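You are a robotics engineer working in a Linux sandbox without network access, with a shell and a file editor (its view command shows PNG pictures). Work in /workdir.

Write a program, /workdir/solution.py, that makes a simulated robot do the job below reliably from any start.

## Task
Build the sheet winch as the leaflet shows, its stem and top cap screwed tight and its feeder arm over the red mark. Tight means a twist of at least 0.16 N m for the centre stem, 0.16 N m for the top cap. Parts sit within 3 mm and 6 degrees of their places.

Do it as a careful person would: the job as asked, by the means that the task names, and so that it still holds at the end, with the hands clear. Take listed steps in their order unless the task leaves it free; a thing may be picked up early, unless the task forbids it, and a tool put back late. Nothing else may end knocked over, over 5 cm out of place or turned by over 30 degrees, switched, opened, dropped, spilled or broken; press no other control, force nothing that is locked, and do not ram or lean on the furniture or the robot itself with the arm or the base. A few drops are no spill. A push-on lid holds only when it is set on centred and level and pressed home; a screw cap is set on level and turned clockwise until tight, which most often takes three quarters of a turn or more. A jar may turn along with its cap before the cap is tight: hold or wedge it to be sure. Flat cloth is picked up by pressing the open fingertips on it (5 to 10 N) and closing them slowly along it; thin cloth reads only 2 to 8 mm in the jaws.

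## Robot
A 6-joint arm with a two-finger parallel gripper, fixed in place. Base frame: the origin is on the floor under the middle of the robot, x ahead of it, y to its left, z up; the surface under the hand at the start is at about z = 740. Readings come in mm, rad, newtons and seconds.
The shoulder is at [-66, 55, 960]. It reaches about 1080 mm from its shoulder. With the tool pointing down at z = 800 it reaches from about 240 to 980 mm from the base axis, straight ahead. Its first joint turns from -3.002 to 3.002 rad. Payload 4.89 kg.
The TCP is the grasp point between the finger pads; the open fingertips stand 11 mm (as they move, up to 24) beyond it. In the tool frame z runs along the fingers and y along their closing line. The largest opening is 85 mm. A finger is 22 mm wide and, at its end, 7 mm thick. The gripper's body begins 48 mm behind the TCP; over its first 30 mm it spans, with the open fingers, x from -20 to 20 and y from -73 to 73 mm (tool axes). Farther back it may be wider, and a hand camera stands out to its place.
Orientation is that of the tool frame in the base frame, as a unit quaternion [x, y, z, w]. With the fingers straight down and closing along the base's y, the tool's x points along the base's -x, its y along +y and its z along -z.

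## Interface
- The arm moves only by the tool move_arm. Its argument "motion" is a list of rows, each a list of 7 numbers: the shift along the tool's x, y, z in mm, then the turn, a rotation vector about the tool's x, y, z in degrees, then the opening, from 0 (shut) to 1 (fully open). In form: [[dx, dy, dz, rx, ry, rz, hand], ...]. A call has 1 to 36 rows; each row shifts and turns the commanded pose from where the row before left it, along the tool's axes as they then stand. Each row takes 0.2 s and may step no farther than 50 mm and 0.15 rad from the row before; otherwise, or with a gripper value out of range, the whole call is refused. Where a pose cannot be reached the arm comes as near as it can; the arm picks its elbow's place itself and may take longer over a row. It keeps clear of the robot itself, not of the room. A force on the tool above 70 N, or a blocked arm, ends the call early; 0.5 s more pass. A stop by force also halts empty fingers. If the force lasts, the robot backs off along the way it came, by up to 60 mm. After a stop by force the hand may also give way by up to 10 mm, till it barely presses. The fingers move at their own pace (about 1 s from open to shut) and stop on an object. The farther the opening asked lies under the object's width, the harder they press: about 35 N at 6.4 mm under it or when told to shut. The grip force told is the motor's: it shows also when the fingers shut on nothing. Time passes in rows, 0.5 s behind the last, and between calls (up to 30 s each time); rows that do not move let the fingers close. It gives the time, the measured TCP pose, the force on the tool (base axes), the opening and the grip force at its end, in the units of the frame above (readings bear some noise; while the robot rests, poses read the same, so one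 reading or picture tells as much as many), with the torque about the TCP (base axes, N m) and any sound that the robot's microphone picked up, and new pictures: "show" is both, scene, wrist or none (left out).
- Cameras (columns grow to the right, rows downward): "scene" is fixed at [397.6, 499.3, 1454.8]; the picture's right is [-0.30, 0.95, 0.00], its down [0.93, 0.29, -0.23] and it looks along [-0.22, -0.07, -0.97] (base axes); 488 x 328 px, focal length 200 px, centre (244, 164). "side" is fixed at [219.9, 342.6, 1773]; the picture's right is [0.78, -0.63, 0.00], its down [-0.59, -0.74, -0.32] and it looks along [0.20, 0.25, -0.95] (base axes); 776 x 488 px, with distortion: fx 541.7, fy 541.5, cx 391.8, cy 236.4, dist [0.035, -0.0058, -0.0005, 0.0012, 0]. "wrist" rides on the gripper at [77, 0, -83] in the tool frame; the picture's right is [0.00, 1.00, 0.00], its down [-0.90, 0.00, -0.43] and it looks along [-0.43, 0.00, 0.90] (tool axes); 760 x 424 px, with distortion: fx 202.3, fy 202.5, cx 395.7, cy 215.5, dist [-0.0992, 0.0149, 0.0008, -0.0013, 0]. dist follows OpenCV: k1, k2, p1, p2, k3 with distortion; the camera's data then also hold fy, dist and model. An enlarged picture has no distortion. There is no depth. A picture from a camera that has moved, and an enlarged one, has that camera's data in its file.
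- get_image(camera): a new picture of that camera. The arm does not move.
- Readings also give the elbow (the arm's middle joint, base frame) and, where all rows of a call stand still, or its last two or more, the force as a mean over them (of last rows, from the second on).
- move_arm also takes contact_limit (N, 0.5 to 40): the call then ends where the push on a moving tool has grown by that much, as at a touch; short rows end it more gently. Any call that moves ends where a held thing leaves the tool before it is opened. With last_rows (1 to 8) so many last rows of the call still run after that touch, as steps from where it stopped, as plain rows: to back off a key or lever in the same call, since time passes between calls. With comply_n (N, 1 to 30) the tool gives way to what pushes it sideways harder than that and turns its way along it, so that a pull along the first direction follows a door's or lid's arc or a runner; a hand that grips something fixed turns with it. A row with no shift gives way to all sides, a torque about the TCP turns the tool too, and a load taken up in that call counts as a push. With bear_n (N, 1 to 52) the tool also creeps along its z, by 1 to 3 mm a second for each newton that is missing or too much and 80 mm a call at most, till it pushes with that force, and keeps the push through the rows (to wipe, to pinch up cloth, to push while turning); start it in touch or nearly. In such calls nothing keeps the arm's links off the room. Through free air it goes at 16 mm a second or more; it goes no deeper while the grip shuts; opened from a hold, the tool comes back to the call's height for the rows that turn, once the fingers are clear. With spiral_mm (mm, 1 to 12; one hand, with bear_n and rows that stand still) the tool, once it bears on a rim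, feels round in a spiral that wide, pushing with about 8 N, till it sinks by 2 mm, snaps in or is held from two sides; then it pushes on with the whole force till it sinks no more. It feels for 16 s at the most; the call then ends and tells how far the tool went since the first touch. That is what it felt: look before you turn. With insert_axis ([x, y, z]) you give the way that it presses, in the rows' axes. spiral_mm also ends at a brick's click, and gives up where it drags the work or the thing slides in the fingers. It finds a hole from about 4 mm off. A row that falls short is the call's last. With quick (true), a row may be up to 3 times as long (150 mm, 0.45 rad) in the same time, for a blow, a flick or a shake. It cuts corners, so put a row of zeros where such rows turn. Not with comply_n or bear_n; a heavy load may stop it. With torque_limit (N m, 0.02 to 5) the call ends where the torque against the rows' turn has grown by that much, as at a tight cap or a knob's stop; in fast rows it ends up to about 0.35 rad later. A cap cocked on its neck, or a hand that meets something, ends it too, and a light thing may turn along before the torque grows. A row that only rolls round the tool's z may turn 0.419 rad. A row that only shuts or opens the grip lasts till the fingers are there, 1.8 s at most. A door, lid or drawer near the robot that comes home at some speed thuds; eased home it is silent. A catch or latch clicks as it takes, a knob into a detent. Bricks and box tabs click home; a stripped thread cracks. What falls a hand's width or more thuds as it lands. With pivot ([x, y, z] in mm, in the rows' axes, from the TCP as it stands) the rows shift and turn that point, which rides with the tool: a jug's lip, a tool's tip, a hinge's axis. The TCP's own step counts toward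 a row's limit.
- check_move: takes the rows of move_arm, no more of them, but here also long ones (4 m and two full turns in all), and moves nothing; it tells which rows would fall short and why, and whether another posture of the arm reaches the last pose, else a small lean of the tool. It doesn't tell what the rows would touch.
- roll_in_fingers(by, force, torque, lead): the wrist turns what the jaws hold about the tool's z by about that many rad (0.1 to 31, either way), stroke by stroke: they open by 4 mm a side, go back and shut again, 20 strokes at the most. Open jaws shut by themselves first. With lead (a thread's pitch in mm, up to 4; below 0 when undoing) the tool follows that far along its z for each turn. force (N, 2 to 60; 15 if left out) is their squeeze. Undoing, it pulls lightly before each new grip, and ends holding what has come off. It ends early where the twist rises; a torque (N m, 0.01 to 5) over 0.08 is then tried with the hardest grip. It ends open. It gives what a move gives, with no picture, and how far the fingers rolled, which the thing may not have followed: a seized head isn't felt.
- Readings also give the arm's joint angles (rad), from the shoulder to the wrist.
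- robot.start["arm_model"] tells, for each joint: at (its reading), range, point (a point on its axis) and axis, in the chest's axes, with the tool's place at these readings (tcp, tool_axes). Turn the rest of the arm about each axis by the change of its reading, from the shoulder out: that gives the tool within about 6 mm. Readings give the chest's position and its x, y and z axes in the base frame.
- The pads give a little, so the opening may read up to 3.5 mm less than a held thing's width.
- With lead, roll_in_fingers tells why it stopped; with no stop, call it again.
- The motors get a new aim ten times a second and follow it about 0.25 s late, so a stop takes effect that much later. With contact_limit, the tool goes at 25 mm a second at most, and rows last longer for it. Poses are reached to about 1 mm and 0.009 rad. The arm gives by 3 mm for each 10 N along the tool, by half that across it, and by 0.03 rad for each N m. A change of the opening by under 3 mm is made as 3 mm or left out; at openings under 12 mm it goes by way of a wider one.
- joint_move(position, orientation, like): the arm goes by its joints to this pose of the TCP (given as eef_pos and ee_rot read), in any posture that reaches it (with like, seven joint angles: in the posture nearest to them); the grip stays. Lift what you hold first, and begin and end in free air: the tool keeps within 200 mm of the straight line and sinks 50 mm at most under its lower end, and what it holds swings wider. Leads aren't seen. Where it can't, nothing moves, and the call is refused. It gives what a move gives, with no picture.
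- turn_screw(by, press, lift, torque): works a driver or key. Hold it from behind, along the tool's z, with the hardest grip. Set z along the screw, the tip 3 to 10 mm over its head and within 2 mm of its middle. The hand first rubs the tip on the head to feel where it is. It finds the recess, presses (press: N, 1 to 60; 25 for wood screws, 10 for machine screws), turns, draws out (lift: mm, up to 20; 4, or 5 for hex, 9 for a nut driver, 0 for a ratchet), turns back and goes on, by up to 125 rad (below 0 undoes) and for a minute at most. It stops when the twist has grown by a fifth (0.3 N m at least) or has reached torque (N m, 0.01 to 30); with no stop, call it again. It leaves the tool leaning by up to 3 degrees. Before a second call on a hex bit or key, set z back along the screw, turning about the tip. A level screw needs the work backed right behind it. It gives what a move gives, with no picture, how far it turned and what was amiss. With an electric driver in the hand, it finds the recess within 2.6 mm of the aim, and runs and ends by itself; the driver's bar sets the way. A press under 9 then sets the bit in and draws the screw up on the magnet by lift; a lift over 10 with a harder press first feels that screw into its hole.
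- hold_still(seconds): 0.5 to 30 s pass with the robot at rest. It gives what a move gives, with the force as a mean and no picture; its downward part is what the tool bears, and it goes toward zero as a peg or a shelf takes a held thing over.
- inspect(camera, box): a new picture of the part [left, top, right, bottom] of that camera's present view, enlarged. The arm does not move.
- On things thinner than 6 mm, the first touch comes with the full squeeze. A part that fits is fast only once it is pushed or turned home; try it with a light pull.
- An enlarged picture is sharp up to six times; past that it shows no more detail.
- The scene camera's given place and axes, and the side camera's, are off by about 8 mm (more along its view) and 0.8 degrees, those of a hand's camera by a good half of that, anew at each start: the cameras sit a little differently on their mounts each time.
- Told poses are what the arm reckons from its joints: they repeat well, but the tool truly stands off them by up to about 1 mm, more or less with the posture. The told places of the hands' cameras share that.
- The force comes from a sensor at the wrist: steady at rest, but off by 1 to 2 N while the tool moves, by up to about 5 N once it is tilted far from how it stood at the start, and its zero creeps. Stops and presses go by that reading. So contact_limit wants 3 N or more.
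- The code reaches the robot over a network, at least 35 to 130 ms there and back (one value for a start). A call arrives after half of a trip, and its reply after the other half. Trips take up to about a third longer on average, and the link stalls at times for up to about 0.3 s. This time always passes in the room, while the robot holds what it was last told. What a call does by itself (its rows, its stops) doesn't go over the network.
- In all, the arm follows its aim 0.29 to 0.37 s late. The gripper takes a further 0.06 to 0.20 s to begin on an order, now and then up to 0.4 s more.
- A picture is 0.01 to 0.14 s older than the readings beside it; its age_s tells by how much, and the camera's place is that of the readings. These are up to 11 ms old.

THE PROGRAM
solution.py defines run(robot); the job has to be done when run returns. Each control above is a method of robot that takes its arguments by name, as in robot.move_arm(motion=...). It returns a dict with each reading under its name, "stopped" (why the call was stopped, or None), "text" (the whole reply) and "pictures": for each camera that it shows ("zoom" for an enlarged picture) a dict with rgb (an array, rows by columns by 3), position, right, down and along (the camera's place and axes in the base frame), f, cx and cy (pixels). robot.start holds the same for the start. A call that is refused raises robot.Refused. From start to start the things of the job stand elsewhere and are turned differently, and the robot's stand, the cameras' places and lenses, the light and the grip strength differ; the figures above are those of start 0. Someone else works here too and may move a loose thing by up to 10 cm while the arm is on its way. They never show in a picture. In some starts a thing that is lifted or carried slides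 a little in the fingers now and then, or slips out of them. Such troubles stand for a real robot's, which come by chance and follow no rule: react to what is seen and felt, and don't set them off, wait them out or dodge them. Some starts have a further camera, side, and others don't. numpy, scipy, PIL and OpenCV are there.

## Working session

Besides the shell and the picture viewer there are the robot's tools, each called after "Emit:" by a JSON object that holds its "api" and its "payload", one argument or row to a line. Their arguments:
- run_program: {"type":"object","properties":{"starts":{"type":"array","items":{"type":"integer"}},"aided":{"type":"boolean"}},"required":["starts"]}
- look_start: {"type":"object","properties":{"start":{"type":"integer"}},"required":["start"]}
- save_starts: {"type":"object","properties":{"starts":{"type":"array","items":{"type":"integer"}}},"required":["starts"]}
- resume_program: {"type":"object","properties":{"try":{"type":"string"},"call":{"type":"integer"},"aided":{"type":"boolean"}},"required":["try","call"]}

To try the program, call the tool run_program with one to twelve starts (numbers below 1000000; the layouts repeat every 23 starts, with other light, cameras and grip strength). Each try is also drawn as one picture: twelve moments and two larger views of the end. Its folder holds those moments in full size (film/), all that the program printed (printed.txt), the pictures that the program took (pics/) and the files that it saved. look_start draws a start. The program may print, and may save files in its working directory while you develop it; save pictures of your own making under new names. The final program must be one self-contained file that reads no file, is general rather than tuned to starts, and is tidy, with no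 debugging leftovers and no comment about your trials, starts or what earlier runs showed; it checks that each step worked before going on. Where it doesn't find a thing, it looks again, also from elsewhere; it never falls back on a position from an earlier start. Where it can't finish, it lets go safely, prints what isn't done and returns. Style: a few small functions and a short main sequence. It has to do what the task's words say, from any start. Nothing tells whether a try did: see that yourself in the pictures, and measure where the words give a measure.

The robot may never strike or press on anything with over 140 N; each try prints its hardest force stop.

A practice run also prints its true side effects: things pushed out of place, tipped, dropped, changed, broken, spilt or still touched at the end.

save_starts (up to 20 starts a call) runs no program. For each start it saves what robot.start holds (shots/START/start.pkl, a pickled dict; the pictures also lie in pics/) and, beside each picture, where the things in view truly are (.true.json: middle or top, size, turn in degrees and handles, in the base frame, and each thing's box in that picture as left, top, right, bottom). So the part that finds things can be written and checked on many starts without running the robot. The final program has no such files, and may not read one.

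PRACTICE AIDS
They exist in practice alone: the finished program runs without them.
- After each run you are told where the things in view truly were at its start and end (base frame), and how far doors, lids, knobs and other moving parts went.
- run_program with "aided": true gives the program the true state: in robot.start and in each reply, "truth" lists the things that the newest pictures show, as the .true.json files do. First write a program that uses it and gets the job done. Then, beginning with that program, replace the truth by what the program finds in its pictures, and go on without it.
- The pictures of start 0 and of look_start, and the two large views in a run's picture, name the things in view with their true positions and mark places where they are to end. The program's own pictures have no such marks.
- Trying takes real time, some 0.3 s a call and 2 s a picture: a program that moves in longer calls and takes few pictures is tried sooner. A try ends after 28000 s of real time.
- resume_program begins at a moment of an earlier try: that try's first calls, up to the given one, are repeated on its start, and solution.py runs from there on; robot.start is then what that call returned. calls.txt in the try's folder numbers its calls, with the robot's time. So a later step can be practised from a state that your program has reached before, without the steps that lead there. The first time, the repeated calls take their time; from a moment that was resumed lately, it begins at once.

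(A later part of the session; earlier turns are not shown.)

```bash
cd /workdir; cat src/a_geom.py src/b_arm.py src/c_view.py
```

```text
"""Builds the sheet winch with the wrist camera and the force sensor.

Lengths are in mm, angles in rad. A pose is a 4 x 4 matrix in the base frame.
A part's frame has its origin in the middle of its underside and z along its axis.
"""
import cv2
import numpy as np
from scipy.optimize import least_squares, linear_sum_assignment
from scipy.spatial import cKDTree
from scipy.spatial.transform import Rotation

TABLE = 740.0
UP = np.array([0.0, 0.0, 1.0])
FAR = 5000.0
GLEAM = 0.7
RAY = np.geomspace(1, 120, 30)


class Trouble(Exception):
    """A step did not work."""


# ---------------------------------------------------------------- geometry

def unit(v):
    return v / np.maximum(np.linalg.norm(v, axis=-1, keepdims=True), 1e-9)


def heading(angle):
    return np.stack([np.cos(angle), np.sin(angle), np.zeros_like(angle)], -1)


def apart(first, second):
    """The level distance between points."""
    return np.linalg.norm((first - second)[..., :2], axis=-1)


def pose(shift=(0, 0, 0), turn=(0, 0, 0)):
    matrix = np.eye(4)
    matrix[:3, :3] = Rotation.from_rotvec(turn).as_matrix()
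    matrix[:3, 3] = shift
    return matrix


def spins(step):
    """Turns all the way round z, in steps of so many degrees."""
    return np.array([pose(turn=np.radians(angle) * UP) for angle in range(0, 360, step)])


def raised(frame, height):
    return pose(height * UP) @ frame


def carry(frame, points):
    """Points given in a frame, or in a stack of frames, in the frame's parent."""
    return points @ np.swapaxes(frame[..., :3, :3], -1, -2) + frame[..., None, :3, 3]


def step_between(first, second):
    """Shift and rotation vector that lead from one pose to the next, in the first one's axes."""
    step = np.linalg.inv(first) @ second
    return step[:3, 3], Rotation.from_matrix(step[:3, :3]).as_rotvec()


def circle(radius, height, centre=(0, 0)):
    count = int(np.clip(4 * radius, 32, 72))
    return radius * heading(np.linspace(0, 2 * np.pi, count + 1)) + [*centre, height]


def line(first, last, spacing=2.5):
    count = int(np.linalg.norm(np.subtract(last, first)) / spacing) + 2
    return np.linspace(first, last, count)


def pieces_of(points):
    return np.stack([points[:-1], points[1:]], 1)


def normals(points, slope):
    """The normals of a turned surface at its points, from the normal of its section."""
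    return unit(points * [1, 1, 0]) * slope[0] + slope[1] * UP


def box_edges(low, high):
    corners = [np.where(choice, high, low) for choice in np.ndindex(2, 2, 2)]
    return [line(a, b, 2) for a in corners for b in corners if (a != b).sum() == 1 and (a <= b).all()]


def grid(centre, half, cell):
    """Points of a level square, rows along y and columns along x."""
    marks = np.arange(-half, half + cell / 2, cell)
    return np.dstack([*np.meshgrid(marks, marks), np.zeros((len(marks),) * 2)]) + centre


# ---------------------------------------------------------------- the arm

FULL_STRETCH = 808.0
ROLL_LIMIT = 2.95


def linkage(tool):
    """For tool poses: the wrist's place, the last link's direction and the arm plane's normal."""
    wrist = tool[..., :3, 3] - 242 * tool[..., :3, 2]
    x, y = wrist[..., 0] - 60, wrist[..., 1]
    side = heading(np.arctan2(y, x) + np.arccos(np.minimum(134 / np.hypot(x, y), 1)))
    return wrist, unit(np.cross(tool[..., :3, 2], side)), side


def stretch(tool):
    wrist, link, side = linkage(tool)
    return np.linalg.norm(wrist - 100 * link - 134 * side - [60, 0, 960], axis=-1)


def roll(tool):
    """The last joint's angle: zero with the camera toward the robot."""
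    link = linkage(tool)[1]
    return np.arctan2((link * tool[..., :3, 1]).sum(-1), -(link * tool[..., :3, 0]).sum(-1))


def crowding(tool):
    """By how much the wrist is too near to the robot's body."""
    wrist = linkage(tool)[0]
    return np.maximum(np.interp(wrist[..., 2], [1050, 1130], [310, 385]) - apart(wrist, 0), 0)


def reachable(tool):
    folded = (linkage(tool)[2] * tool[..., :3, 2]).sum(-1) < -0.83
    within = (180 < stretch(tool)) & (stretch(tool) < FULL_STRETCH) & (crowding(tool) < 1)
    return within & ~folded & (abs(roll(tool)) < ROLL_LIMIT)


def tool_pose(point, along, angle):
    """The tool pose with this direction and roll, moved in or out if it is beyond the arm's reach."""
    tool = pose(point)
    tool[:3, 2] = unit(along)
    for _ in range(4):
        _, link, side = linkage(tool)
        tool[:3, 0], tool[:3, 1] = -link, np.cross(link, tool[:3, 2])
        tool[:3, 3] += (crowding(tool) - max(stretch(tool) - FULL_STRETCH, 0)) * np.cross(side, UP)
    return tool @ pose(turn=angle * UP)


def facing(point, direction):
    """The tool pointing down, with the camera as nearly in this direction from it as the wrist allows."""
    tool = pose(point)
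    tool[:3, :3] = np.column_stack([direction, np.cross(-UP, direction), -UP])
    return tool_pose(point, -UP, np.clip(roll(tool), -ROLL_LIMIT, ROLL_LIMIT))


def at_height(tool, height):
    return tool_pose([*tool[:2, 3], height], tool[:3, 2], roll(tool))


def path(first, last, step=45.0):
    """Poses along a straight line, close enough together to be rows of a move."""
    ends = [np.r_[tool[:3, 3], tool[:3, 2], roll(tool)] for tool in (first, last)]
    count = 1
    while True:
        tools = [tool_pose(v[:3], v[3:6], v[6]) for v in np.linspace(*ends, count + 1)[1:-1]] + [last]
        steps = np.linalg.norm([step_between(a, b) for a, b in zip([first] + tools, tools)], axis=2)
        excess = (steps / [step, 0.14]).max()
        if excess <= 1:
            return tools
        if count > 300:
            raise Trouble("the arm has no way to its next pose")
        count = int(np.ceil(count * excess))


def tip_depth(opening):
    """How far the fingertips stand beyond the TCP."""
    return np.interp(opening, [25, 35, 45, 55, 65, 75, 85], [24.4, 23.4, 22, 20.3, 17.8, 14.9, 11.2])


class Arm:
    """The robot, with its commanded pose (aim) and its measured pose (tool)."""

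    def __init__(self, robot):
        self.robot = robot
        self.read(robot.start)
        self.aim, self.opening = self.tool, min(self.width, 85.0)
        self.mount, self.load = np.zeros(6), None
        self.lens = View(robot.start["pictures"]["wrist"], self.mount, self.tool)

    def read(self, reply):
        self.tool = pose(reply["eef_pos"], Rotation.from_quat(reply["ee_rot"]).as_rotvec())
        self.width, self.force, self.time = reply["gripper_width"], np.array(reply["ft_force"]), reply["time"]
        return reply["stopped"]

    def follow(self, tools, **options):
        """Runs through the poses and comes to rest. Tells whether something stopped the arm."""
        tools = list(tools) + [tools[-1]] * (not options)
        steps = [step_between(a, b) for a, b in zip([self.aim] + tools, tools)]
        rows = [[*shift.tolist(), *np.degrees(turn).tolist(), self.opening / 85] for shift, turn in steps]
        for first in range(0, len(rows), 36):
            stopped = self.read(self.robot.move_arm(motion=rows[first:first + 36], **options))
            self.aim = tools[:first + 36][-1]
            if stopped or np.linalg.norm((self.aim - self.tool)[:3, 3]) > 15:
                self.aim = self.tool
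                return True
        return False

    def go(self, *goals, step=45.0):
        tools = [tool for a, b in zip((self.aim,) + goals, goals) for tool in path(a, b, step)]
        if self.follow(tools):
            raise Trouble("the arm was stopped on its way")

    def feel(self, shift, force=5.0, step=4.0):
        """Moves gently by the shift. Tells whether it touched something."""
        start = self.aim
        touched = self.follow(path(start, pose(shift) @ start, step), contact_limit=force)
        if touched:
            self.aim = pose(unit(shift) * (unit(shift) @ (self.tool - start)[:3, 3])) @ start
        return touched

    def settle(self, goal, point):
        """Goes to the goal and takes out the error that the readings show at a point of the tool frame."""
        self.go(goal)
        for _ in range(4):
            shift, turn = carry(goal - self.tool, point[None])[0], step_between(self.tool, goal)[1]
            if np.hypot(*shift[:2]) < 0.45 and abs(shift[2]) < 1 and np.linalg.norm(turn) < 0.012:
                break
            if np.linalg.norm(turn) >= 0.012:
                self.go(self.aim @ pose(step_between(self.tool, goal)[0], turn))
            else:
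                self.go(pose(0.7 * shift) @ self.aim)
            self.aim = goal

    def holds(self):
        return self.width > self.opening + 4

    def grip(self, opening):
        self.opening = float(np.clip(opening, 0, 85))
        if self.read(self.robot.move_arm(motion=[[0, 0, 0, 0, 0, 0, self.opening / 85]])):
            self.aim = self.tool

    def look(self, point, span):
        """An enlarged wrist picture that shows about span mm all round the point."""
        local = carry(self.lens.tool @ np.linalg.inv(self.tool), np.array([point]))
        size = np.array(self.lens.rgb.shape[1::-1])
        zoom = np.clip(size[1] * np.linalg.norm(local - self.lens.eye) / (2 * span * self.lens.focal), 1, 6)
        half = size / zoom / 2
        middle = np.clip(self.lens.project(local)[0], half, size - half)
        box = [int(v) for v in (*(middle - half), *(middle + half))]
        return View(self.robot.inspect(camera="wrist", box=box)["pictures"]["zoom"], self.mount, self.tool, point)


# ---------------------------------------------------------------- pictures

def edge_field(rgb):
    """Per pixel: the edge direction as a doubled angle (two numbers), and the squared contrast."""
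    smooth = cv2.GaussianBlur(rgb, (0, 0), 1.0)
    gx, gy = (cv2.Sobel(smooth, cv2.CV_32F, *order, scale=1 / 8) for order in ((1, 0), (0, 1)))
    xx, xy, yy = (cv2.transform(a * b, np.ones((1, 3))) for a, b in ((gx, gx), (gx, gy), (gy, gy)))
    return np.dstack([xx - yy, 2 * xy, xx + yy])


def doubled(vectors):
    x, y = np.moveaxis(unit(vectors), -1, 0)
    return np.stack([x * x - y * y, 2 * x * y], -1)


def sample(image, pixels):
    return cv2.remap(image, pixels.astype(np.float32), None, cv2.INTER_LINEAR, borderMode=cv2.BORDER_REPLICATE)


class View:
    """A wrist picture, with the camera's told pose and a correction (mount) to it."""

    def __init__(self, picture, mount, tool, target=None):
        axes = np.array([picture["right"], picture["down"], picture["along"]]).T
        self.told = pose(picture["position"], Rotation.from_matrix(axes).as_rotvec())
        self.eye, self.mount, self.tool, self.target = self.told[:3, 3], mount, tool, target
        self.focal, self.centre = picture["f"], np.array([picture["cx"], picture["cy"]])
        self.bend = picture.get("dist")
        self.rgb = np.asarray(picture["rgb"], np.float32)
        self.smooth, self.edges = cv2.GaussianBlur(self.rgb, (0, 0), 1.0), edge_field(self.rgb)
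        self.grain = max(np.sqrt(np.median(self.edges[..., 2])), 0.3)
        self.depth = np.full(self.rgb.shape[:2], FAR, np.float32)

    def project(self, points):
        camera = self.told @ pose(self.mount[:3], self.mount[3:])
        local = (points - camera[:3, 3]) @ camera[:3, :3]
        flat = np.clip(local[..., :2] / np.maximum(local[..., 2:], 1), -4, 4)
        if self.bend is not None:
            squared = (flat ** 2).sum(-1, keepdims=True)
            flat = flat * (1 + self.bend[0] * squared + self.bend[1] * squared ** 2)
        return self.centre + self.focal * flat

    def shows(self, points):
        column, row = np.moveaxis(self.project(points), -1, 0)
        return (2 < column) & (column < self.rgb.shape[1] - 3) & (2 < row) & (row < self.rgb.shape[0] - 3)

    def colours(self, points):
        return sample(self.smooth, self.project(points))

    def onto(self, level, points):
        """Where the lines of sight through the points meet a level plane."""
        return self.eye + (points - self.eye) * (level - self.eye[2]) / (points - self.eye)[..., 2:]

    def cover(self, cloud):
        """Notes how far away known things are in each pixel."""
        cloud = cloud[self.shows(cloud)]
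        self.depth[:] = FAR
        columns, rows = self.project(cloud).round().astype(int).T
        np.minimum.at(self.depth, (rows, columns), np.linalg.norm(cloud - self.eye, axis=1))
        size = int(3 * self.focal / np.linalg.norm(self.target - self.eye))
        self.depth = cv2.erode(self.depth, cv2.getStructuringElement(cv2.MORPH_ELLIPSE, (2 * size + 1,) * 2))

    def hides(self, points):
        return sample(self.depth, self.project(points)[None].round())[0] < np.linalg.norm(points - self.eye, axis=1) - 5


class Shape:
    """A turned part: its section as (radius, height) corners, further edges as polylines, and boxes on it.

    Steel mirrors the table wherever it doesn't face up, and shows hardly any edges there.
    """

    def __init__(self, section, lines=(), boxes=(), steel=False):
        self.section, self.boxes, self.steel = np.array(section, float), np.array(boxes, float), steel
        self.radius, self.height = self.section.max(0)
        self.floor = self.section[:, 1].min()
        self.sides = list(zip(self.section, np.roll(self.section, -1, 0)))
        self.slopes = [unit(b - a)[::-1] * [1, -1] for a, b in self.sides]
        lines = list(lines) + [edge for low, high in self.boxes for edge in box_edges(low, high)]
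        rims = [(circle(*corner), (self.slopes[k - 1], self.slopes[k]))
                for k, corner in enumerate(self.section) if corner[0]]
        rims += [(points, ((0, 1), (0, -1))) for points in lines]
        self.pieces = np.concatenate([pieces_of(points) for points, _ in rims])
        self.faces = np.concatenate([np.stack([normals(points[1:], slope) for slope in pair], 1)
                                     for points, pair in rims])
        hoops = [circle(*rim) for a, b in self.sides if a[0] or b[0] for rim in line(a, b, 5)]
        self.cloud = np.concatenate(hoops + lines)
        self.solid = np.zeros((700, 400), np.uint8)
        cv2.fillPoly(self.solid, [np.int32(np.round(4 * (self.section - [0, self.floor - 1])))], 1)
        self.solid = cv2.erode(self.solid, np.ones((3, 3)))

    def contains(self, points):
        rows = np.clip(4 * (points[..., 2] - self.floor + 1), 0, 699).round().astype(int)
        columns = np.clip(4 * np.hypot(points[..., 0], points[..., 1]), 0, 399).round().astype(int)
        inside = self.solid[rows, columns] > 0
        for low, high in self.boxes:
            inside |= ((low + 0.25 < points) & (points < high - 0.25)).all(-1)
        return inside

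    def in_sight(self, points, eye):
        """Which of its points the part itself does not hide from an eye, all in the part's frame."""
        return ~self.contains(points[:, None] + unit(eye - points)[:, None] * RAY[:, None]).any(1)

    def edges(self, frame, eye):
        """The short edge pieces that an eye sees, in the part's frame, and how much each one counts."""
        eye = carry(np.linalg.inv(frame), eye[None])[0]
        bright = unit(unit(eye) + frame[2, :3])
        pieces, weights = [self.pieces], [np.where(self.steel & ((self.faces @ bright).max(1) < 0.8), 0.2, 1)]
        for (r0, z0), (r1, z1) in self.sides:
            if r0 == r1 and z1 - z0 > 3 and np.hypot(*eye[:2]) > 2 * r0:
                outline = np.arctan2(eye[1], eye[0]), np.arccos(r0 / np.hypot(*eye[:2])), 0.2 if self.steel else 1
                gleam = np.arctan2(bright[1], bright[0]), GLEAM, 1
                for middle, spread, weight in (outline, gleam)[:1 + (self.steel and abs(bright[2]) < 0.5)]:
                    for foot in r0 * heading(np.array([middle - spread, middle + spread])):
                        pieces.append(pieces_of(line(foot + z0 * UP, foot + z1 * UP)))
                        weights.append(np.full(len(pieces[-1]), weight))
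        pieces = np.concatenate(pieces)
        weights = np.concatenate(weights) * np.linalg.norm(np.cross(pieces[:, 1] - pieces[:, 0], unit(eye)), axis=1)
        seen = self.in_sight(pieces.mean(1), eye)
        return pieces[seen], weights[seen] / weights[seen].sum()


def edge_offsets(view, ends, window):
    """For edge pieces in pixels: their normals, and how far along these the picture has an edge."""
    across = unit(ends[:, 1] - ends[:, 0])[:, ::-1] * [1, -1]
    marks = np.linspace(-2, 2, 41) * window
    field = sample(view.edges, ends.mean(1)[:, None] + marks[:, None] * across[:, None])
    contrast = np.sqrt(np.maximum((field[..., :2] * doubled(across)[:, None]).sum(-1), 0))
    inner = contrast[:, 1:-1]
    peaks = (inner >= contrast[:, :-2]) & (inner > contrast[:, 2:]) & (inner > 3 * view.grain)
    merit = peaks * np.sqrt(inner) * np.exp(-0.5 * (marks[1:-1] / window) ** 2)
    return across, np.where(merit.max(1) > 0, marks[1:-1][merit.argmax(1)], FAR)


def refine(shape, frame, views, doubt, windows=(2.0, 1.0, 1.0, 0.5, 0.5), axes=np.eye(3)):
    """Fits a shape's edges to pictures. Gives its pose and the share of its edges that were found.

    doubt says how far the pose may be off, along and about the axes; where it is 0, it stays.
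    """
    basis = np.diag(doubt)[np.array(doubt) > 0]
    middle = carry(frame, np.array([shape.height / 2 * UP]))[0]

    def moved(state):
        change = state @ basis
        return pose(middle + axes @ change[:3], axes @ change[3:]) @ pose(-middle) @ frame

    state = np.zeros(len(basis))
    for window in windows:
        slopes, gaps, edges = [np.eye(len(basis))], [-state], []
        frames = [moved(state + nudge) for nudge in 0.01 * np.eye(len(basis) + 1, len(basis), -1)]
        for view in views:
            pieces, shares = shape.edges(frames[0], view.eye)
            starts = carry(frames[0], pieces[:, 0])
            ends = view.project(carry(np.array(frames)[:, None], pieces))
            scale = view.focal / np.linalg.norm(view.eye - middle)
            width = max(window * scale, 1.2)
            across, offsets = edge_offsets(view, ends[0], width)
            hidden = view.hides(starts)
            offsets[hidden | ~view.shows(starts)] = FAR
            weights = (offsets < FAR) * np.sqrt(shares * len(shares) / (1 + (2 * offsets / width) ** 2)) / width
            slopes.append((((ends[1:] - ends[0]).mean(2) * across).sum(-1) * weights).T / 0.01)
            gaps.append(offsets * weights)
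            edges.append((across, shares * ~hidden / max(shares @ ~hidden, 0.4), abs(offsets) < max(0.3 * scale, 1.0)))
        state = state + np.linalg.lstsq(np.concatenate(slopes), np.concatenate(gaps), rcond=None)[0]
    across, due, found = (np.concatenate(column) for column in zip(*edges))
    return moved(state), found_share(across, due / len(views), found)


def found_share(across, due, found):
    """The share of the edges that were found, less if they all run the same way."""
    spreads = [np.linalg.det((across.T * weights) @ across) + 1e-9 for weights in (due * found, due)]
    return min(due @ found, np.sqrt(spreads[0] / spreads[1]) * due.sum())


class Plan:
    """A picture redrawn on a level square, in which patterns of edges and coloured spots are looked for."""

    def __init__(self, view, middle, half, cell, has_colour):
        self.points, self.cell = grid(middle, half, cell), cell
        rgb, shown = view.colours(self.points), view.shows(self.points)
        field = edge_field(rgb)
        self.field = field[..., :2] / (field[..., 2:] + (3 * view.grain) ** 2) * shown[..., None]
        self.coloured = (has_colour(rgb) & shown).astype(np.float32)

    def correlate(self, image, points, weights):
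        cells = np.round(points[:, :2] / self.cell).astype(int)
        size = abs(cells).max()
        kernel = np.zeros((2 * size + 1, 2 * size + 1), np.float32)
        np.add.at(kernel, tuple(cells.T[::-1] + size), weights)
        return cv2.filter2D(image, -1, kernel, borderType=cv2.BORDER_CONSTANT)

    def fit(self, pieces, shares, spots):
        """How well a pattern fits when it is shifted to each of the points."""
        across = -doubled((pieces[:, 1] - pieces[:, 0])[:, :2]) * shares[:, None] / max(shares.sum(), 1e-9)
        edges = sum(self.correlate(self.field[..., k], pieces.mean(1), across[:, k]) for k in (0, 1))
        return edges * self.correlate(self.coloured, spots, 1 / len(spots)) ** 2


def peaks(image, least, most):
    """The places of an image's highest peaks."""
    places = np.argwhere((image == cv2.dilate(image, np.ones((11, 11)))) & (image > least))
    return sorted(map(tuple, places), key=lambda place: -image[place])[:most]


def match(view, patterns, has_colour, half, cell):
    """Where level patterns of (edge pieces, their shares, coloured spots) fit a picture: shifts and pattern numbers."""
    plan = Plan(view, view.onto(patterns[0][2][:, 2].mean(), view.target), half, cell, has_colour)
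    if plan.coloured.sum() * cell ** 2 < 30:
        return []
    left, top, width, height = cv2.boundingRect(cv2.dilate(np.uint8(plan.coloured), np.ones((15, 15))))
    crop = np.s_[top:top + height, left:left + width]
    plan.points, plan.field, plan.coloured = plan.points[crop], plan.field[crop], plan.coloured[crop]
    fits = np.array([plan.fit(*pattern) for pattern in patterns])
    return [(plan.points[peak] * [1, 1, 0], fits[:, peak[0], peak[1]].argmax()) for peak in peaks(fits.max(0), 0.2, 6)]
```

```bash
cd /workdir; cat src/d_parts.py src/e_bench.py
```

```text
# ---------------------------------------------------------------- the parts

# Against the white base plate: ranges (least, most) of log(red / green), log(blue / green) and log(green).
COLOURS = {
    "steel": [(-0.11, -0.1, -1.0), (0.07, 0.14, 1.0)],
    "grey": [(-0.11, -0.11, -3.0), (0.1, 0.14, 1.0)],
    "black": [(-0.11, -0.18, -3.0), (0.15, 0.15, -0.8)],
    "white": [(-0.11, -0.1, -0.3), (0.07, 0.14, 1.0)],
    "brass": [(0.0, -1.4, -1.6), (0.55, -0.45, 1.0), (-0.1, -1.4, 0.03), (0.55, -0.25, 1.0)],
    "wood": [(0.12, -0.52, -1.8), (0.45, -0.2, 0.3)],
    "red": [(0.5, -0.45, -1.6), (1.4, 0.25, 1.0)],
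    "table": [(-0.33, 0.1, -1.5), (-0.11, 0.33, 0.3)],
    "blue": [(-0.75, 0.35, -1.5), (-0.28, 0.85, 0.5)],
}


def is_colour(name, white, rgb):
    glare = np.clip((rgb.min(-1, keepdims=True) - 200) / 50, 0, 1)
    shade = np.log((rgb + 1) / (white + glare * (white[1] - white)))
    shade, limits = cv2.transform(shade, np.array([[1.0, -1, 0], [0, -1, 1], [0, 1, 0]])), COLOURS[name]
    return np.any([cv2.inRange(shade, least, most) for least, most in zip(limits[::2], limits[1::2])], axis=0)


class Kind(Shape):
    """A kind of part. The fingertips take it at height grip, where it is width wide.

    Its top shows the first of its colours at the radius face, the rest of it the last one.
    It rests on a level surface at one of its tilts, in degrees; as a rule at the first, and lift above the table.
    """

    def __init__(self, name, section, colours, face, width, grip, tilts, lift=0, reversible=False, **details):
        super().__init__(section, **details)
        self.name, self.colours, self.width, self.grip, self.tilts = name, colours.split(), width, grip, tilts
        self.hue = "grey" if len(self.colours) > 1 else colours
        self.reversible, self.keyed = reversible, len(self.boxes) > 0
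        self.flip = pose(self.height * UP, [np.pi, 0, 0])
        self.waist = (grip if self.height > 100 else 0, self.height)
        self.reach = np.linalg.norm(self.cloud - self.height / 2 * UP, axis=1).max()
        self.lift, self.rest = lift, raised(self.tilted(tilts[0]), TABLE + lift)
        self.face = np.concatenate([circle(face, self.height)] + [
            line([low[0], 0, high[2]], [high[0] - 3, 0, high[2]], 0.4) for low, high in self.boxes[:1]])
        bands = [(self.face, (0, 1))]
        bands += [(circle(*rim), slope) for (a, b), slope in zip(self.sides, self.slopes) if np.hypot(*(a - b)) > 3
                  for rim in pieces_of(line(a, b, 6)).mean(1) if rim[0] > 0 and rim[1] < self.height]
        self.skin = np.concatenate([points for points, _ in bands])
        self.normals = np.concatenate([normals(*band) for band in bands])
        points = np.random.default_rng(0).uniform(self.cloud.min(0), self.cloud.max(0), (1500, 3))
        self.core = points[self.contains(points)]

    def lays(self):
        """The tilts to put the part down at, the best first. A flat part tips over from the steep ones."""
        if self.height > 4 * self.radius:
            return [max(self.tilts)]
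        return [0, 35, 60, 70, 180] if self.height < self.radius / 2 else list(self.tilts)

    def tilted(self, tilt, spin=0):
        """The part standing on the origin, spun about its axis and tilted by so many degrees."""
        turn = pose(turn=[0, np.radians(tilt), 0]) @ pose(-self.height / 2 * UP, np.radians(spin) * UP)
        return raised(turn, -carry(turn, self.cloud)[:, 2].min())

    def attitudes(self, resting):
        """The ways that the part may rest, or else lean on something, standing on the origin."""
        count = int(np.clip(1.2 * self.reach, 24, 60))
        tilts = self.tilts if resting else range(0, 91 if self.reversible else 181, 15)
        return [pose(turn=angle * UP) @ self.tilted(tilt, spin) for tilt in tilts
                for spin in ((90, 270) if tilt == 90 else (0,) if resting else (0, 180))[:1 + self.keyed]
                for angle in np.arange(count if tilt % 180 or self.keyed else 1) * 2 * np.pi / count]

    def likenesses(self):
        """Changes of pose that are hard to see: a lean about either end, a turn-over, a slide or a spin."""
        ends = [pose(height * UP) for height in ((0, self.height) if self.height > 25 else (self.height / 2,))]
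        changes = [end @ pose(turn=0.1 * heading(angle)) @ np.linalg.inv(end)
                   for end in ends for angle in np.radians(range(0, 360, 60))]
        slides = (0, -6, 6, -12, 12) if self.height > 100 else (0,)
        return changes + [raised(spin, slide) @ turn for slide in slides for spin in spins(20 if self.keyed else 360)
                          for turn in (np.eye(4), self.flip)]

    def rests(self, frame):
        """Whether the part is tilted as when it rests on a level surface."""
        upright = abs(frame[2, 2]) if self.reversible else frame[2, 2]
        return abs(np.degrees(np.arccos(np.clip(upright, -1, 1))) - np.abs(self.tilts)).min() < 2.5

    def middle(self, frame):
        return frame[:3, 3] + self.height / 2 * frame[:3, 2]

    def foot(self, frame):
        """The point under the part's middle at the height of its lowest point."""
        return np.r_[self.middle(frame)[:2], carry(frame, self.cloud)[:, 2].min()]

    def grasp(self, frame, tool):
        """The tool's pose in the part's frame; a reversible part is held by its top."""
        grasp = np.linalg.inv(frame) @ tool
        return np.where(self.reversible & (grasp[..., 2:3, 2:3] > 0), self.flip @ grasp, grasp)

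    def lit(self, frame, eye):
        """Which points of the skin an eye sees facing up, so that they show the part's colour."""
        eye = carry(np.linalg.inv(frame), eye[None])[0]
        facing_up = self.normals @ unit(unit(eye) + frame[2, :3])
        chosen = np.flatnonzero(facing_up > 0.65)
        chosen = chosen[self.in_sight(self.skin[chosen], eye)]
        return chosen[facing_up[chosen] > facing_up[chosen].max(initial=0) - 0.13]

    def spots(self, frame):
        """Points that show the part's colour from above, when it rests as usual."""
        return carry(frame, self.face if frame[2, 2] > 0.7 else line(2 * UP, (self.height - 2) * UP))

    def pattern(self, frame):
        """The edges near the part's coloured spots as they look from above, their shares, and those spots."""
        (pieces, shares), spots = self.edges(frame, FAR * UP), self.spots(frame)
        near = abs(carry(frame, pieces[:, 0])[:, 2] - spots[:, 2].mean()) < (3.5 if frame[2, 2] > 0.99 else 15)
        return carry(frame, pieces[near]), shares[near], spots


def ring(hole, mouth, outside, height):
    chamfer = mouth - hole
    return [(mouth, 0), (outside, 0), (outside, height), (mouth, height), (hole, height - chamfer), (hole, chamfer)]


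DISC = Shape([(0, -15), (54.9, -15), (54.9, 0), (7.8, 0), (7.8, 12.7), (0, 12.7)],
             [circle(6.73, 0, (side, 0)) for side in (-29.54, 29.54)])
PLATE = grid(-15 * UP, 80, 4).reshape(-1, 3)
SHEET = np.array([(x, y, 0) for x in range(-210, 211, 7) for y in range(0, 290, 7)])
PIN = Kind("gear pin", [(0, 0), (4.85, 0), (6.05, 1.1), (6.05, 27.9), (4.85, 29), (0, 29)],
           "steel grey", 3, 12, 14, (0, 90), reversible=True, steel=True)
GEAR = Kind("gear", ring(6.55, 7.3, 12.25, 14), "brass", 9.8, 28.5, 2.5, (0, 90), reversible=True)
STEM = Kind("centre stem", [(9.2, 0), (13.2, 0), (13.2, 20), (23.9, 20), (23.9, 25.8), (13.2, 25.8), (13.2, 118.8),
                            (11.5, 118.8), (11.5, 126), (9.2, 126)], "brass", 10.4, 26.4, 52, (96.2, 0))
# The same part twice: taken by its head, and by its shank.
SHAFT, SHANK = (Kind("main shaft", [(0, 0), (8.5, 0), (8.5, 115.3), (11.4, 115.3), (11.4, 126.3), (10.65, 127),
                                    (0, 127)], "black grey", 5, width, grip, (0, 88.6), lift=4, steel=True)
                for width, grip in ((22.8, 116), (17, 68)))
WASHER = Kind("drum washer", ring(14.15, 15, 23.5, 4), "white grey", 19, 47, 0, (0,), lift=14, reversible=True)
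BEARING = Kind("bearing", [(14.85, 0), (18.85, 0), (18.85, 20), (14.85, 20)], "black grey", 16.8, 37.7, 5, (0, 90),
               reversible=True, lines=[circle(18.85, 3.5), circle(18.85, 16.5)])
SPACER = Kind("red spacer", ring(14.1, 14.9, 18.2, 12), "red", 16.5, 36.4, 2, (0, 90), reversible=True)
DRUM = Kind("drum", [(49, 0), (52.1, 0), (52.1, 19), (28.1, 47), (28.1, 87), (20.1, 87), (20.1, 109.2), (19.05, 110),
                     (14.5, 110), (14.5, 30), (49, 16)], "steel grey", 16.8, 40, 90, (0, 109.5), steel=True)
LOWER_JAW = Kind("lower jaw", [(21.5, 0), (35.05, 0), (35.05, 6.1), (21.7, 9), (20.65, 8), (20.65, 0.8)],
                 "black", 28, 70, 1, (0, 180))
STRIPPER = Kind("stripper ring", ring(20.6, 21.4, 25.8, 6), "brass", 23.5, 51.6, 1, (0,), reversible=True)
UPPER_JAW = Kind("upper jaw", [(21.6, 0), (31, 0), (35.1, 3), (35.1, 9), (34.15, 10), (21.6, 10), (20.7, 9), (20.7, 1)],
                 "blue", 28, 70, 2, (0, 180))
FEEDER = Kind("feeder arm", ring(14.1, 14.95, 23.65, 7.5), "steel grey", 19, 47.3, 0, (-19, 180, 90), steel=True,
              boxes=[[(22.7, -6.65, 0), (43, 6.65, 7.5)], [(40, -7, -21.5), (44.3, 7, 0)]])
CAP = Kind("top cap", ring(12.65, 13.45, 22.1, 19), "steel black", 17.5, 44, 4, (0, 90, 180),
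           lines=[circle(14.95, 19), circle(20.15, 19)])

# The leaflet's steps: each part's seat, along the line of the pin holes and above the base's disc.
STEPS = [(PIN, 29.54, -10), (PIN, -29.54, -10), (GEAR, 29.54, 0), (GEAR, -29.54, 0), (STEM, 0, 0), (SHAFT, 0, 13),
         (WASHER, 0, 26), (BEARING, 0, 30), (SPACER, 0, 50), (BEARING, 0, 62), (DRUM, 0, 1), (LOWER_JAW, 0, 88),
         (STRIPPER, 0, 97), (UPPER_JAW, 0, 103), (FEEDER, 0, 113), (CAP, 0, 120.5)]


# ---------------------------------------------------------------- what is on the bench

class Part:
    """The part for a step of the leaflet: its seat, and its pose (frame) while it lies at a known place.

    At entry above the seat it is just clear of what it goes on. At the bumps, the fingers failed to get hold of it.
    """

    def __init__(self, kind, seat, below):
        self.kind, self.seat, self.frame = kind, seat, None
        self.entry = below[apart(below, seat[:3, 3]) < kind.radius, 2].max() - seat[2, 3] + 4
        self.fitted, self.tight, self.bumps = False, False, np.zeros((0, 3))

    def is_seated(self, slack):
        """Whether the part is on its seat, or no more than slack above it."""
        shift, upright = self.kind.middle(self.frame) - self.kind.middle(self.seat), self.frame[2, 2]
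        turned = self.kind.keyed and self.frame[:3, 0] @ self.seat[:3, 0] < np.cos(0.06)
        level = (abs(upright) if self.kind.reversible else upright) > np.cos(0.12)
        return level and not turned and np.hypot(*shift[:2]) < 3 and -4 < shift[2] < slack


class Bench:
    """What is known of the bench: the base, the fixed things and the parts."""

    def __init__(self, base, white):
        self.base, self.white, self.parts = base, white, []
        self.outline, self.leaflet, self.blocks = None, None, np.zeros((0, 3))
        below = carry(base, DISC.cloud)
        for kind, offset, height in STEPS:
            self.parts.append(Part(kind, base @ pose([offset, 0, height], -np.pi / 2 * UP), below))
            below = np.concatenate([below, carry(self.parts[-1].seat, kind.cloud)])

    def known(self, but=None):
        return [(part.kind, part.frame) for part in self.parts if part.frame is not None and part is not but]

    def missing(self):
        return [part for part in self.parts if part.frame is None]

    def solids(self, but=None):
        """Points over the base and the parts, but for one."""
        clouds = [carry(frame, kind.cloud) for kind, frame in [(DISC, self.base)] + self.known(but)]
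        return np.concatenate(clouds + [carry(self.base, PLATE)])

    def cloud(self, but=None):
        """Points over everything on the bench, but for one part and a block that it lies on."""
        clouds = [self.solids(but), self.blocks]
        if but and but.frame[2, 3] > TABLE + 12 and abs(but.frame[2, 2]) > 0.99:
            clouds[1] = self.blocks[apart(self.blocks, but.frame[:3, 3]) > 42]
        if self.leaflet is not None:
            clouds.append(carry(self.leaflet, SHEET))
        return np.concatenate(clouds)

    def map_fixed_things(self, views):
        """Finds the table's outline, the wooden blocks and the leaning leaflet."""
        points = carry(self.base, grid(-10 * UP, 660, 3))
        shown, colours = np.array([view.shows(points) for view in views]), [view.colours(points) for view in views]
        table, wood, paper = (np.array([is_colour(name, self.white, rgb) for rgb in colours]) & shown
                              for name in ("table", "wood", "white"))
        self.outline = cv2.convexHull(np.float32(points[largest_patch(table.any(0))][:, :2]))
        blocks = cv2.dilate(cv2.erode(np.uint8(wood.sum(0) > 0.6 * shown.sum(0)), np.ones((3, 3))), np.ones((5, 5)))
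        self.blocks = np.concatenate([points[blocks > 0] + lift * UP for lift in (-6, 2, 10)])
        sheet = points[largest_patch(paper.any(0) & (apart(points, self.base[:3, 3]) > 125))]
        if len(sheet) > 3500:
            self.leaflet = leaning_sheet(sheet, self.base)

    def on_table(self, point, margin=10):
        """Whether a point is over the part of the table that the arm may reach."""
        return np.hypot(*point[:2]) < 1100 and cv2.pointPolygonTest(self.outline, point[:2].tolist(), True) > margin

    def on_leaflet(self, point, eye):
        """Whether an eye that looks toward the point has the leaflet before it."""
        if self.leaflet is None:
            return False
        point, eye = carry(np.linalg.inv(self.leaflet), np.array([point, eye]))
        crossing = eye + (point - eye) * eye[2] / (eye[2] - point[2])
        return point[2] < eye[2] and abs(crossing[0]) < 215 and crossing[1] > 0

    def clashes(self, kind, frame):
        """Whether a part at this pose would be inside something else."""
        core = carry(frame, kind.core)
        local = carry(np.linalg.inv(self.base), core)
        inside = (local[:, 2] < np.where(abs(local[:, :2]).max(1) < 79, -16, -25)) | DISC.contains(local)
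        if self.leaflet is not None:
            x, _, z = carry(np.linalg.inv(self.leaflet), core).T
            inside |= (abs(x) < 205) & (z < -5)
        for other, place in self.known():
            inside |= other.contains(carry(np.linalg.inv(place), core))
        return inside.mean() > 0.15

    def is_colour(self, name):
        return lambda rgb: is_colour(name, self.white, rgb)

    def colour_share(self, kind, frame, views):
        """The share of the part's upper side that has the right colour in the pictures."""
        spots, right = carry(frame, kind.skin), []
        for view in views:
            top, rest = (self.is_colour(kind.colours[k])(view.colours(spots[None]))[0] for k in (0, -1))
            fits = np.where(np.arange(len(spots)) < len(kind.face), top, rest) & view.shows(spots)
            lit = kind.lit(frame, view.eye)
            right.extend(fits[lit][~view.hides(spots)[lit]])
        return sum(right) / max(len(right), 10)

    def grounded(self, kind, frame, eye):
        """The pose moved along the line of sight till the part is on the table, its stand or the plate, if near."""
        foot, sight = kind.foot(frame), eye - kind.middle(frame)
        on_plate = abs(carry(np.linalg.inv(self.base), foot[None])[0, :2]).max() < 80
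        gap = min(foot[2] - TABLE - np.array([7] if on_plate else [0, kind.lift]), key=abs)
        near = -8 * (not on_plate) - 2.8 < gap < 2.8
        return pose(-gap * sight / sight[2]) @ frame if near else frame

    def score(self, kind, frame, views, swing=0.02, reach=2):
        """Fits a part near a pose. Gives how well edges and colour agree, and the fitted pose."""
        windows = [window for window in (4, 3, 2, 2, 1, 1, 0.5, 0.5) if window <= reach]
        frame, share = refine(kind, frame, views, [reach] * 3 + [swing, swing, 0.15], windows)
        return share * self.colour_share(kind, frame, views) ** 2, self.grounded(kind, frame, views[0].eye)

    def sightings(self, kind, view):
        """Every likely pose of a kind of part that rests as usual, with its score."""
        upright = kind.tilts[0] == 0
        swing, reach = (0.01, 3) if upright else (0.08, 4)
        turns = spins(360 if upright else 6) @ kind.rest
        patterns = [kind.pattern(turn) for turn in turns]
        for shift, which in match(view, patterns, self.is_colour(kind.colours[0]), 330, 1.25 if upright else 2):
            frame = pose(shift) @ turns[which]
            starts = [frame @ pose(slide * UP) for slide in ((0, -6, 6, -12, 12) if frame[2, 2] < 0.7 else (0,))]
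            score, frame = best(self.score(kind, start, [view], swing, reach) for start in starts)
            if self.on_table(kind.middle(frame)) and not self.clashes(kind, frame):
                yield score * (0.7 if self.on_leaflet(kind.spots(frame).mean(0), view.eye) else 1), frame

    def guesses(self, kind, views, place, resting):
        """Poses of a part that lies any way round near a place, the likeliest first. Of a tall one the top counts."""
        cell, level, anchor = np.clip(kind.reach / 25, 1, 2), place[2] + 0.7 * kind.reach, place + 8 * UP
        feet, found = np.array([grid(place + lift * UP, 45, cell) for lift in range(-8, 24, 3)]), []
        plans = [Plan(view, view.onto(level, anchor), 2 * kind.reach + 55, cell, self.is_colour(kind.hue))
                 for view in views]
        for attitude in kind.attitudes(resting):
            frame, fit = pose(anchor) @ attitude, np.zeros(feet.shape[:3], np.float32)
            height = 2 * kind.middle(attitude)[2]
            low = (height - 25) * (height > 105)
            knot = (low + height) / 2 * UP
            for view, plan in zip(views, plans):
                pieces, shares = kind.edges(frame, view.eye)
                shares = shares * (carry(attitude, pieces[:, 0])[:, 2] > low - 1)
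                pieces, spots = (view.onto(level, carry(frame, points)) - view.onto(level, anchor + knot)
                                 for points in (pieces, kind.skin[kind.lit(frame, view.eye)]))
                cells = (view.onto(level, np.concatenate(feet) + knot) - plan.points[0, 0])[..., :2] / cell
                if len(spots):
                    fit = fit + sample(plan.fit(pieces, shares, spots), cells).reshape(fit.shape)
            for row, column in peaks(fit.max(0), 0.1, 3):
                lift = fit[:, row, column].argmax()
                found.append((fit[lift, row, column], pose(feet[lift, row, column]) @ attitude))
        return [frame for _, frame in sorted(found, key=lambda guess: -guess[0])]

    def appraise(self, kind, start, views, swing):
        """As score, with a bonus for a pose in which the part rests, and nothing for one inside something else."""
        score, frame = self.score(kind, start, views, swing, 3)
        return score * (1.25 if kind.rests(frame) else 1) * (not self.clashes(kind, frame)), frame

    def polish(self, kind, fit, views):
        """Tries the poses that look like a fitted one, for as long as that leads to a better fit."""
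        for _ in range(4 * (fit[0] > 0.1)):
            better = best(self.appraise(kind, fit[1] @ change, views, 0.1) for change in kind.likenesses())
            if better[0] < fit[0] + 0.02:
                break
            fit = better
        return fit

    def identify(self, kind, views, place, expected):
        """The score and pose of a part that is as expected, or else lies any way round near a place."""
        for view in views:
            view.cover(self.solids())
        fits = [(0, None)]
        if expected is not None:
            score, frame = best(self.score(kind, raised(expected, lift), views) for lift in (0, 4, 8))
            fits.append((1.6 * score, frame))
            if score > 0.45:
                return fits[-1]
        for resting in (True, False):
            starts = self.guesses(kind, views, place, resting)[:12]
            starts += [frame for _, frame in self.sightings(kind, views[0])] if resting else []
            tried = [self.appraise(kind, start, views, 0 if resting else 0.15) for start in starts]
            fits += [self.polish(kind, fit, views) for fit in sorted(tried, key=lambda fit: -fit[0])[:2]]
            if best(fits)[0] > 0.7:
                break
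        return best(fits)

    def strays(self, kind, views):
        """Places where the pictures show a patch of this kind's colour and no known thing, the likeliest first."""
        found = []
        for view in views:
            view.cover(self.solids())
            points = grid(view.onto(TABLE + 8, view.target), 330, 1.5)
            unknown = view.shows(points) & (sample(view.depth, view.project(points).round()) == FAR)
            patches = np.uint8(self.is_colour(kind.hue)(view.colours(points)) & unknown)
            patches = cv2.morphologyEx(patches, cv2.MORPH_OPEN, np.ones((2, 2)))
            count, labels = cv2.connectedComponents(cv2.dilate(patches, np.ones((5, 5))))
            for patch in (points[(labels == label) & (patches > 0)] for label in range(1, count)):
                size = np.log(len(patch) * 1.5 ** 2 / kind.reach ** 2)
                if size > -2 and self.on_table(patch.mean(0)) and not self.on_leaflet(patch.mean(0), view.eye):
                    found.append((abs(size - 0.3), patch.mean(0) - 8 * UP))
        places = []
        for _, place in sorted(found, key=lambda stray: stray[0]):
            if all(apart(place, other) > 30 for other, _ in places):
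                places.append((place, None))
        return places

    def search(self, parts, views):
        """Gives these parts the best sightings of their kinds, each at a place of its own."""
        for view in views:
            view.cover(self.solids())
        found = [(score, (kind, frame)) for kind in {part.kind for part in parts} for view in views
                 for score, frame in self.sightings(kind, view)
                 if score > 0.3 and not any(overlap((kind, frame), other) for other in self.known())]
        places, claims = [], {}
        for score, thing in sorted(found, key=lambda sighting: -sighting[0]):
            if not any(overlap(thing, place) for place in places):
                places.append(thing)
            claims.setdefault((thing[0], [overlap(thing, place) for place in places].index(True)), (score, thing[1]))
        offers = [[claims.get((part.kind, k), (0, None)) for k in range(len(places))] for part in parts]
        scores = np.array([[score for score, _ in row] for row in offers], ndmin=2)
        for row, column in zip(*linear_sum_assignment(scores, maximize=True)):
            parts[row].frame = offers[row][column][1]

    def refresh(self, view):
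        """Brings the loose parts in the middle of a picture up to date, and looks in it for those that have gone."""
        gone = []
        for part in self.parts:
            if part.fitted or part.frame is None or apart(part.kind.middle(part.frame), view.target) > 110:
                continue
            view.cover(self.solids(but=part))
            spots = part.kind.spots(part.frame)
            if view.shows(spots).all() and view.hides(spots).mean() < 0.3:
                score, frame = self.score(part.kind, part.frame, [view])
                part.frame = frame if score > 0.2 else None
                gone += [part] * (part.frame is None)
        self.search(gone, [view])


def best(fits):
    return max(fits, key=lambda fit: fit[0])


def overlap(first, second):
    return apart(first[0].middle(first[1]), second[0].middle(second[1])) < max(first[0].radius, second[0].radius)


def largest_patch(mask):
    mask = cv2.morphologyEx(np.uint8(mask), cv2.MORPH_CLOSE, np.ones((3, 3)))
    _, labels, sizes, _ = cv2.connectedComponentsWithStats(mask)
    return labels == 1 + np.argmax([*sizes[1:, 4], 0])


def leaning_sheet(points, base):
    """The leaflet's pose, from its outline on the table: origin in the middle of its lower edge, y up the sheet."""
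    def front(angle):
        depth = points @ heading(angle)
        return points[depth < np.percentile(depth, 1) + 10]

    away = np.arctan2(*(points.mean(0) - base[:3, 3])[1::-1])
    angle = max(away + np.radians(np.arange(-50, 50, 0.5)), key=lambda each: len(front(each)))
    turn = pose(turn=(angle - np.pi / 2) * UP)
    edge = carry(np.linalg.inv(turn), front(angle))
    middle = [np.percentile(edge[:, 0], [1, 99]).mean(), np.percentile(edge[:, 1], 10), TABLE]
    return turn @ pose(middle, [np.radians(72), 0, 0])
```

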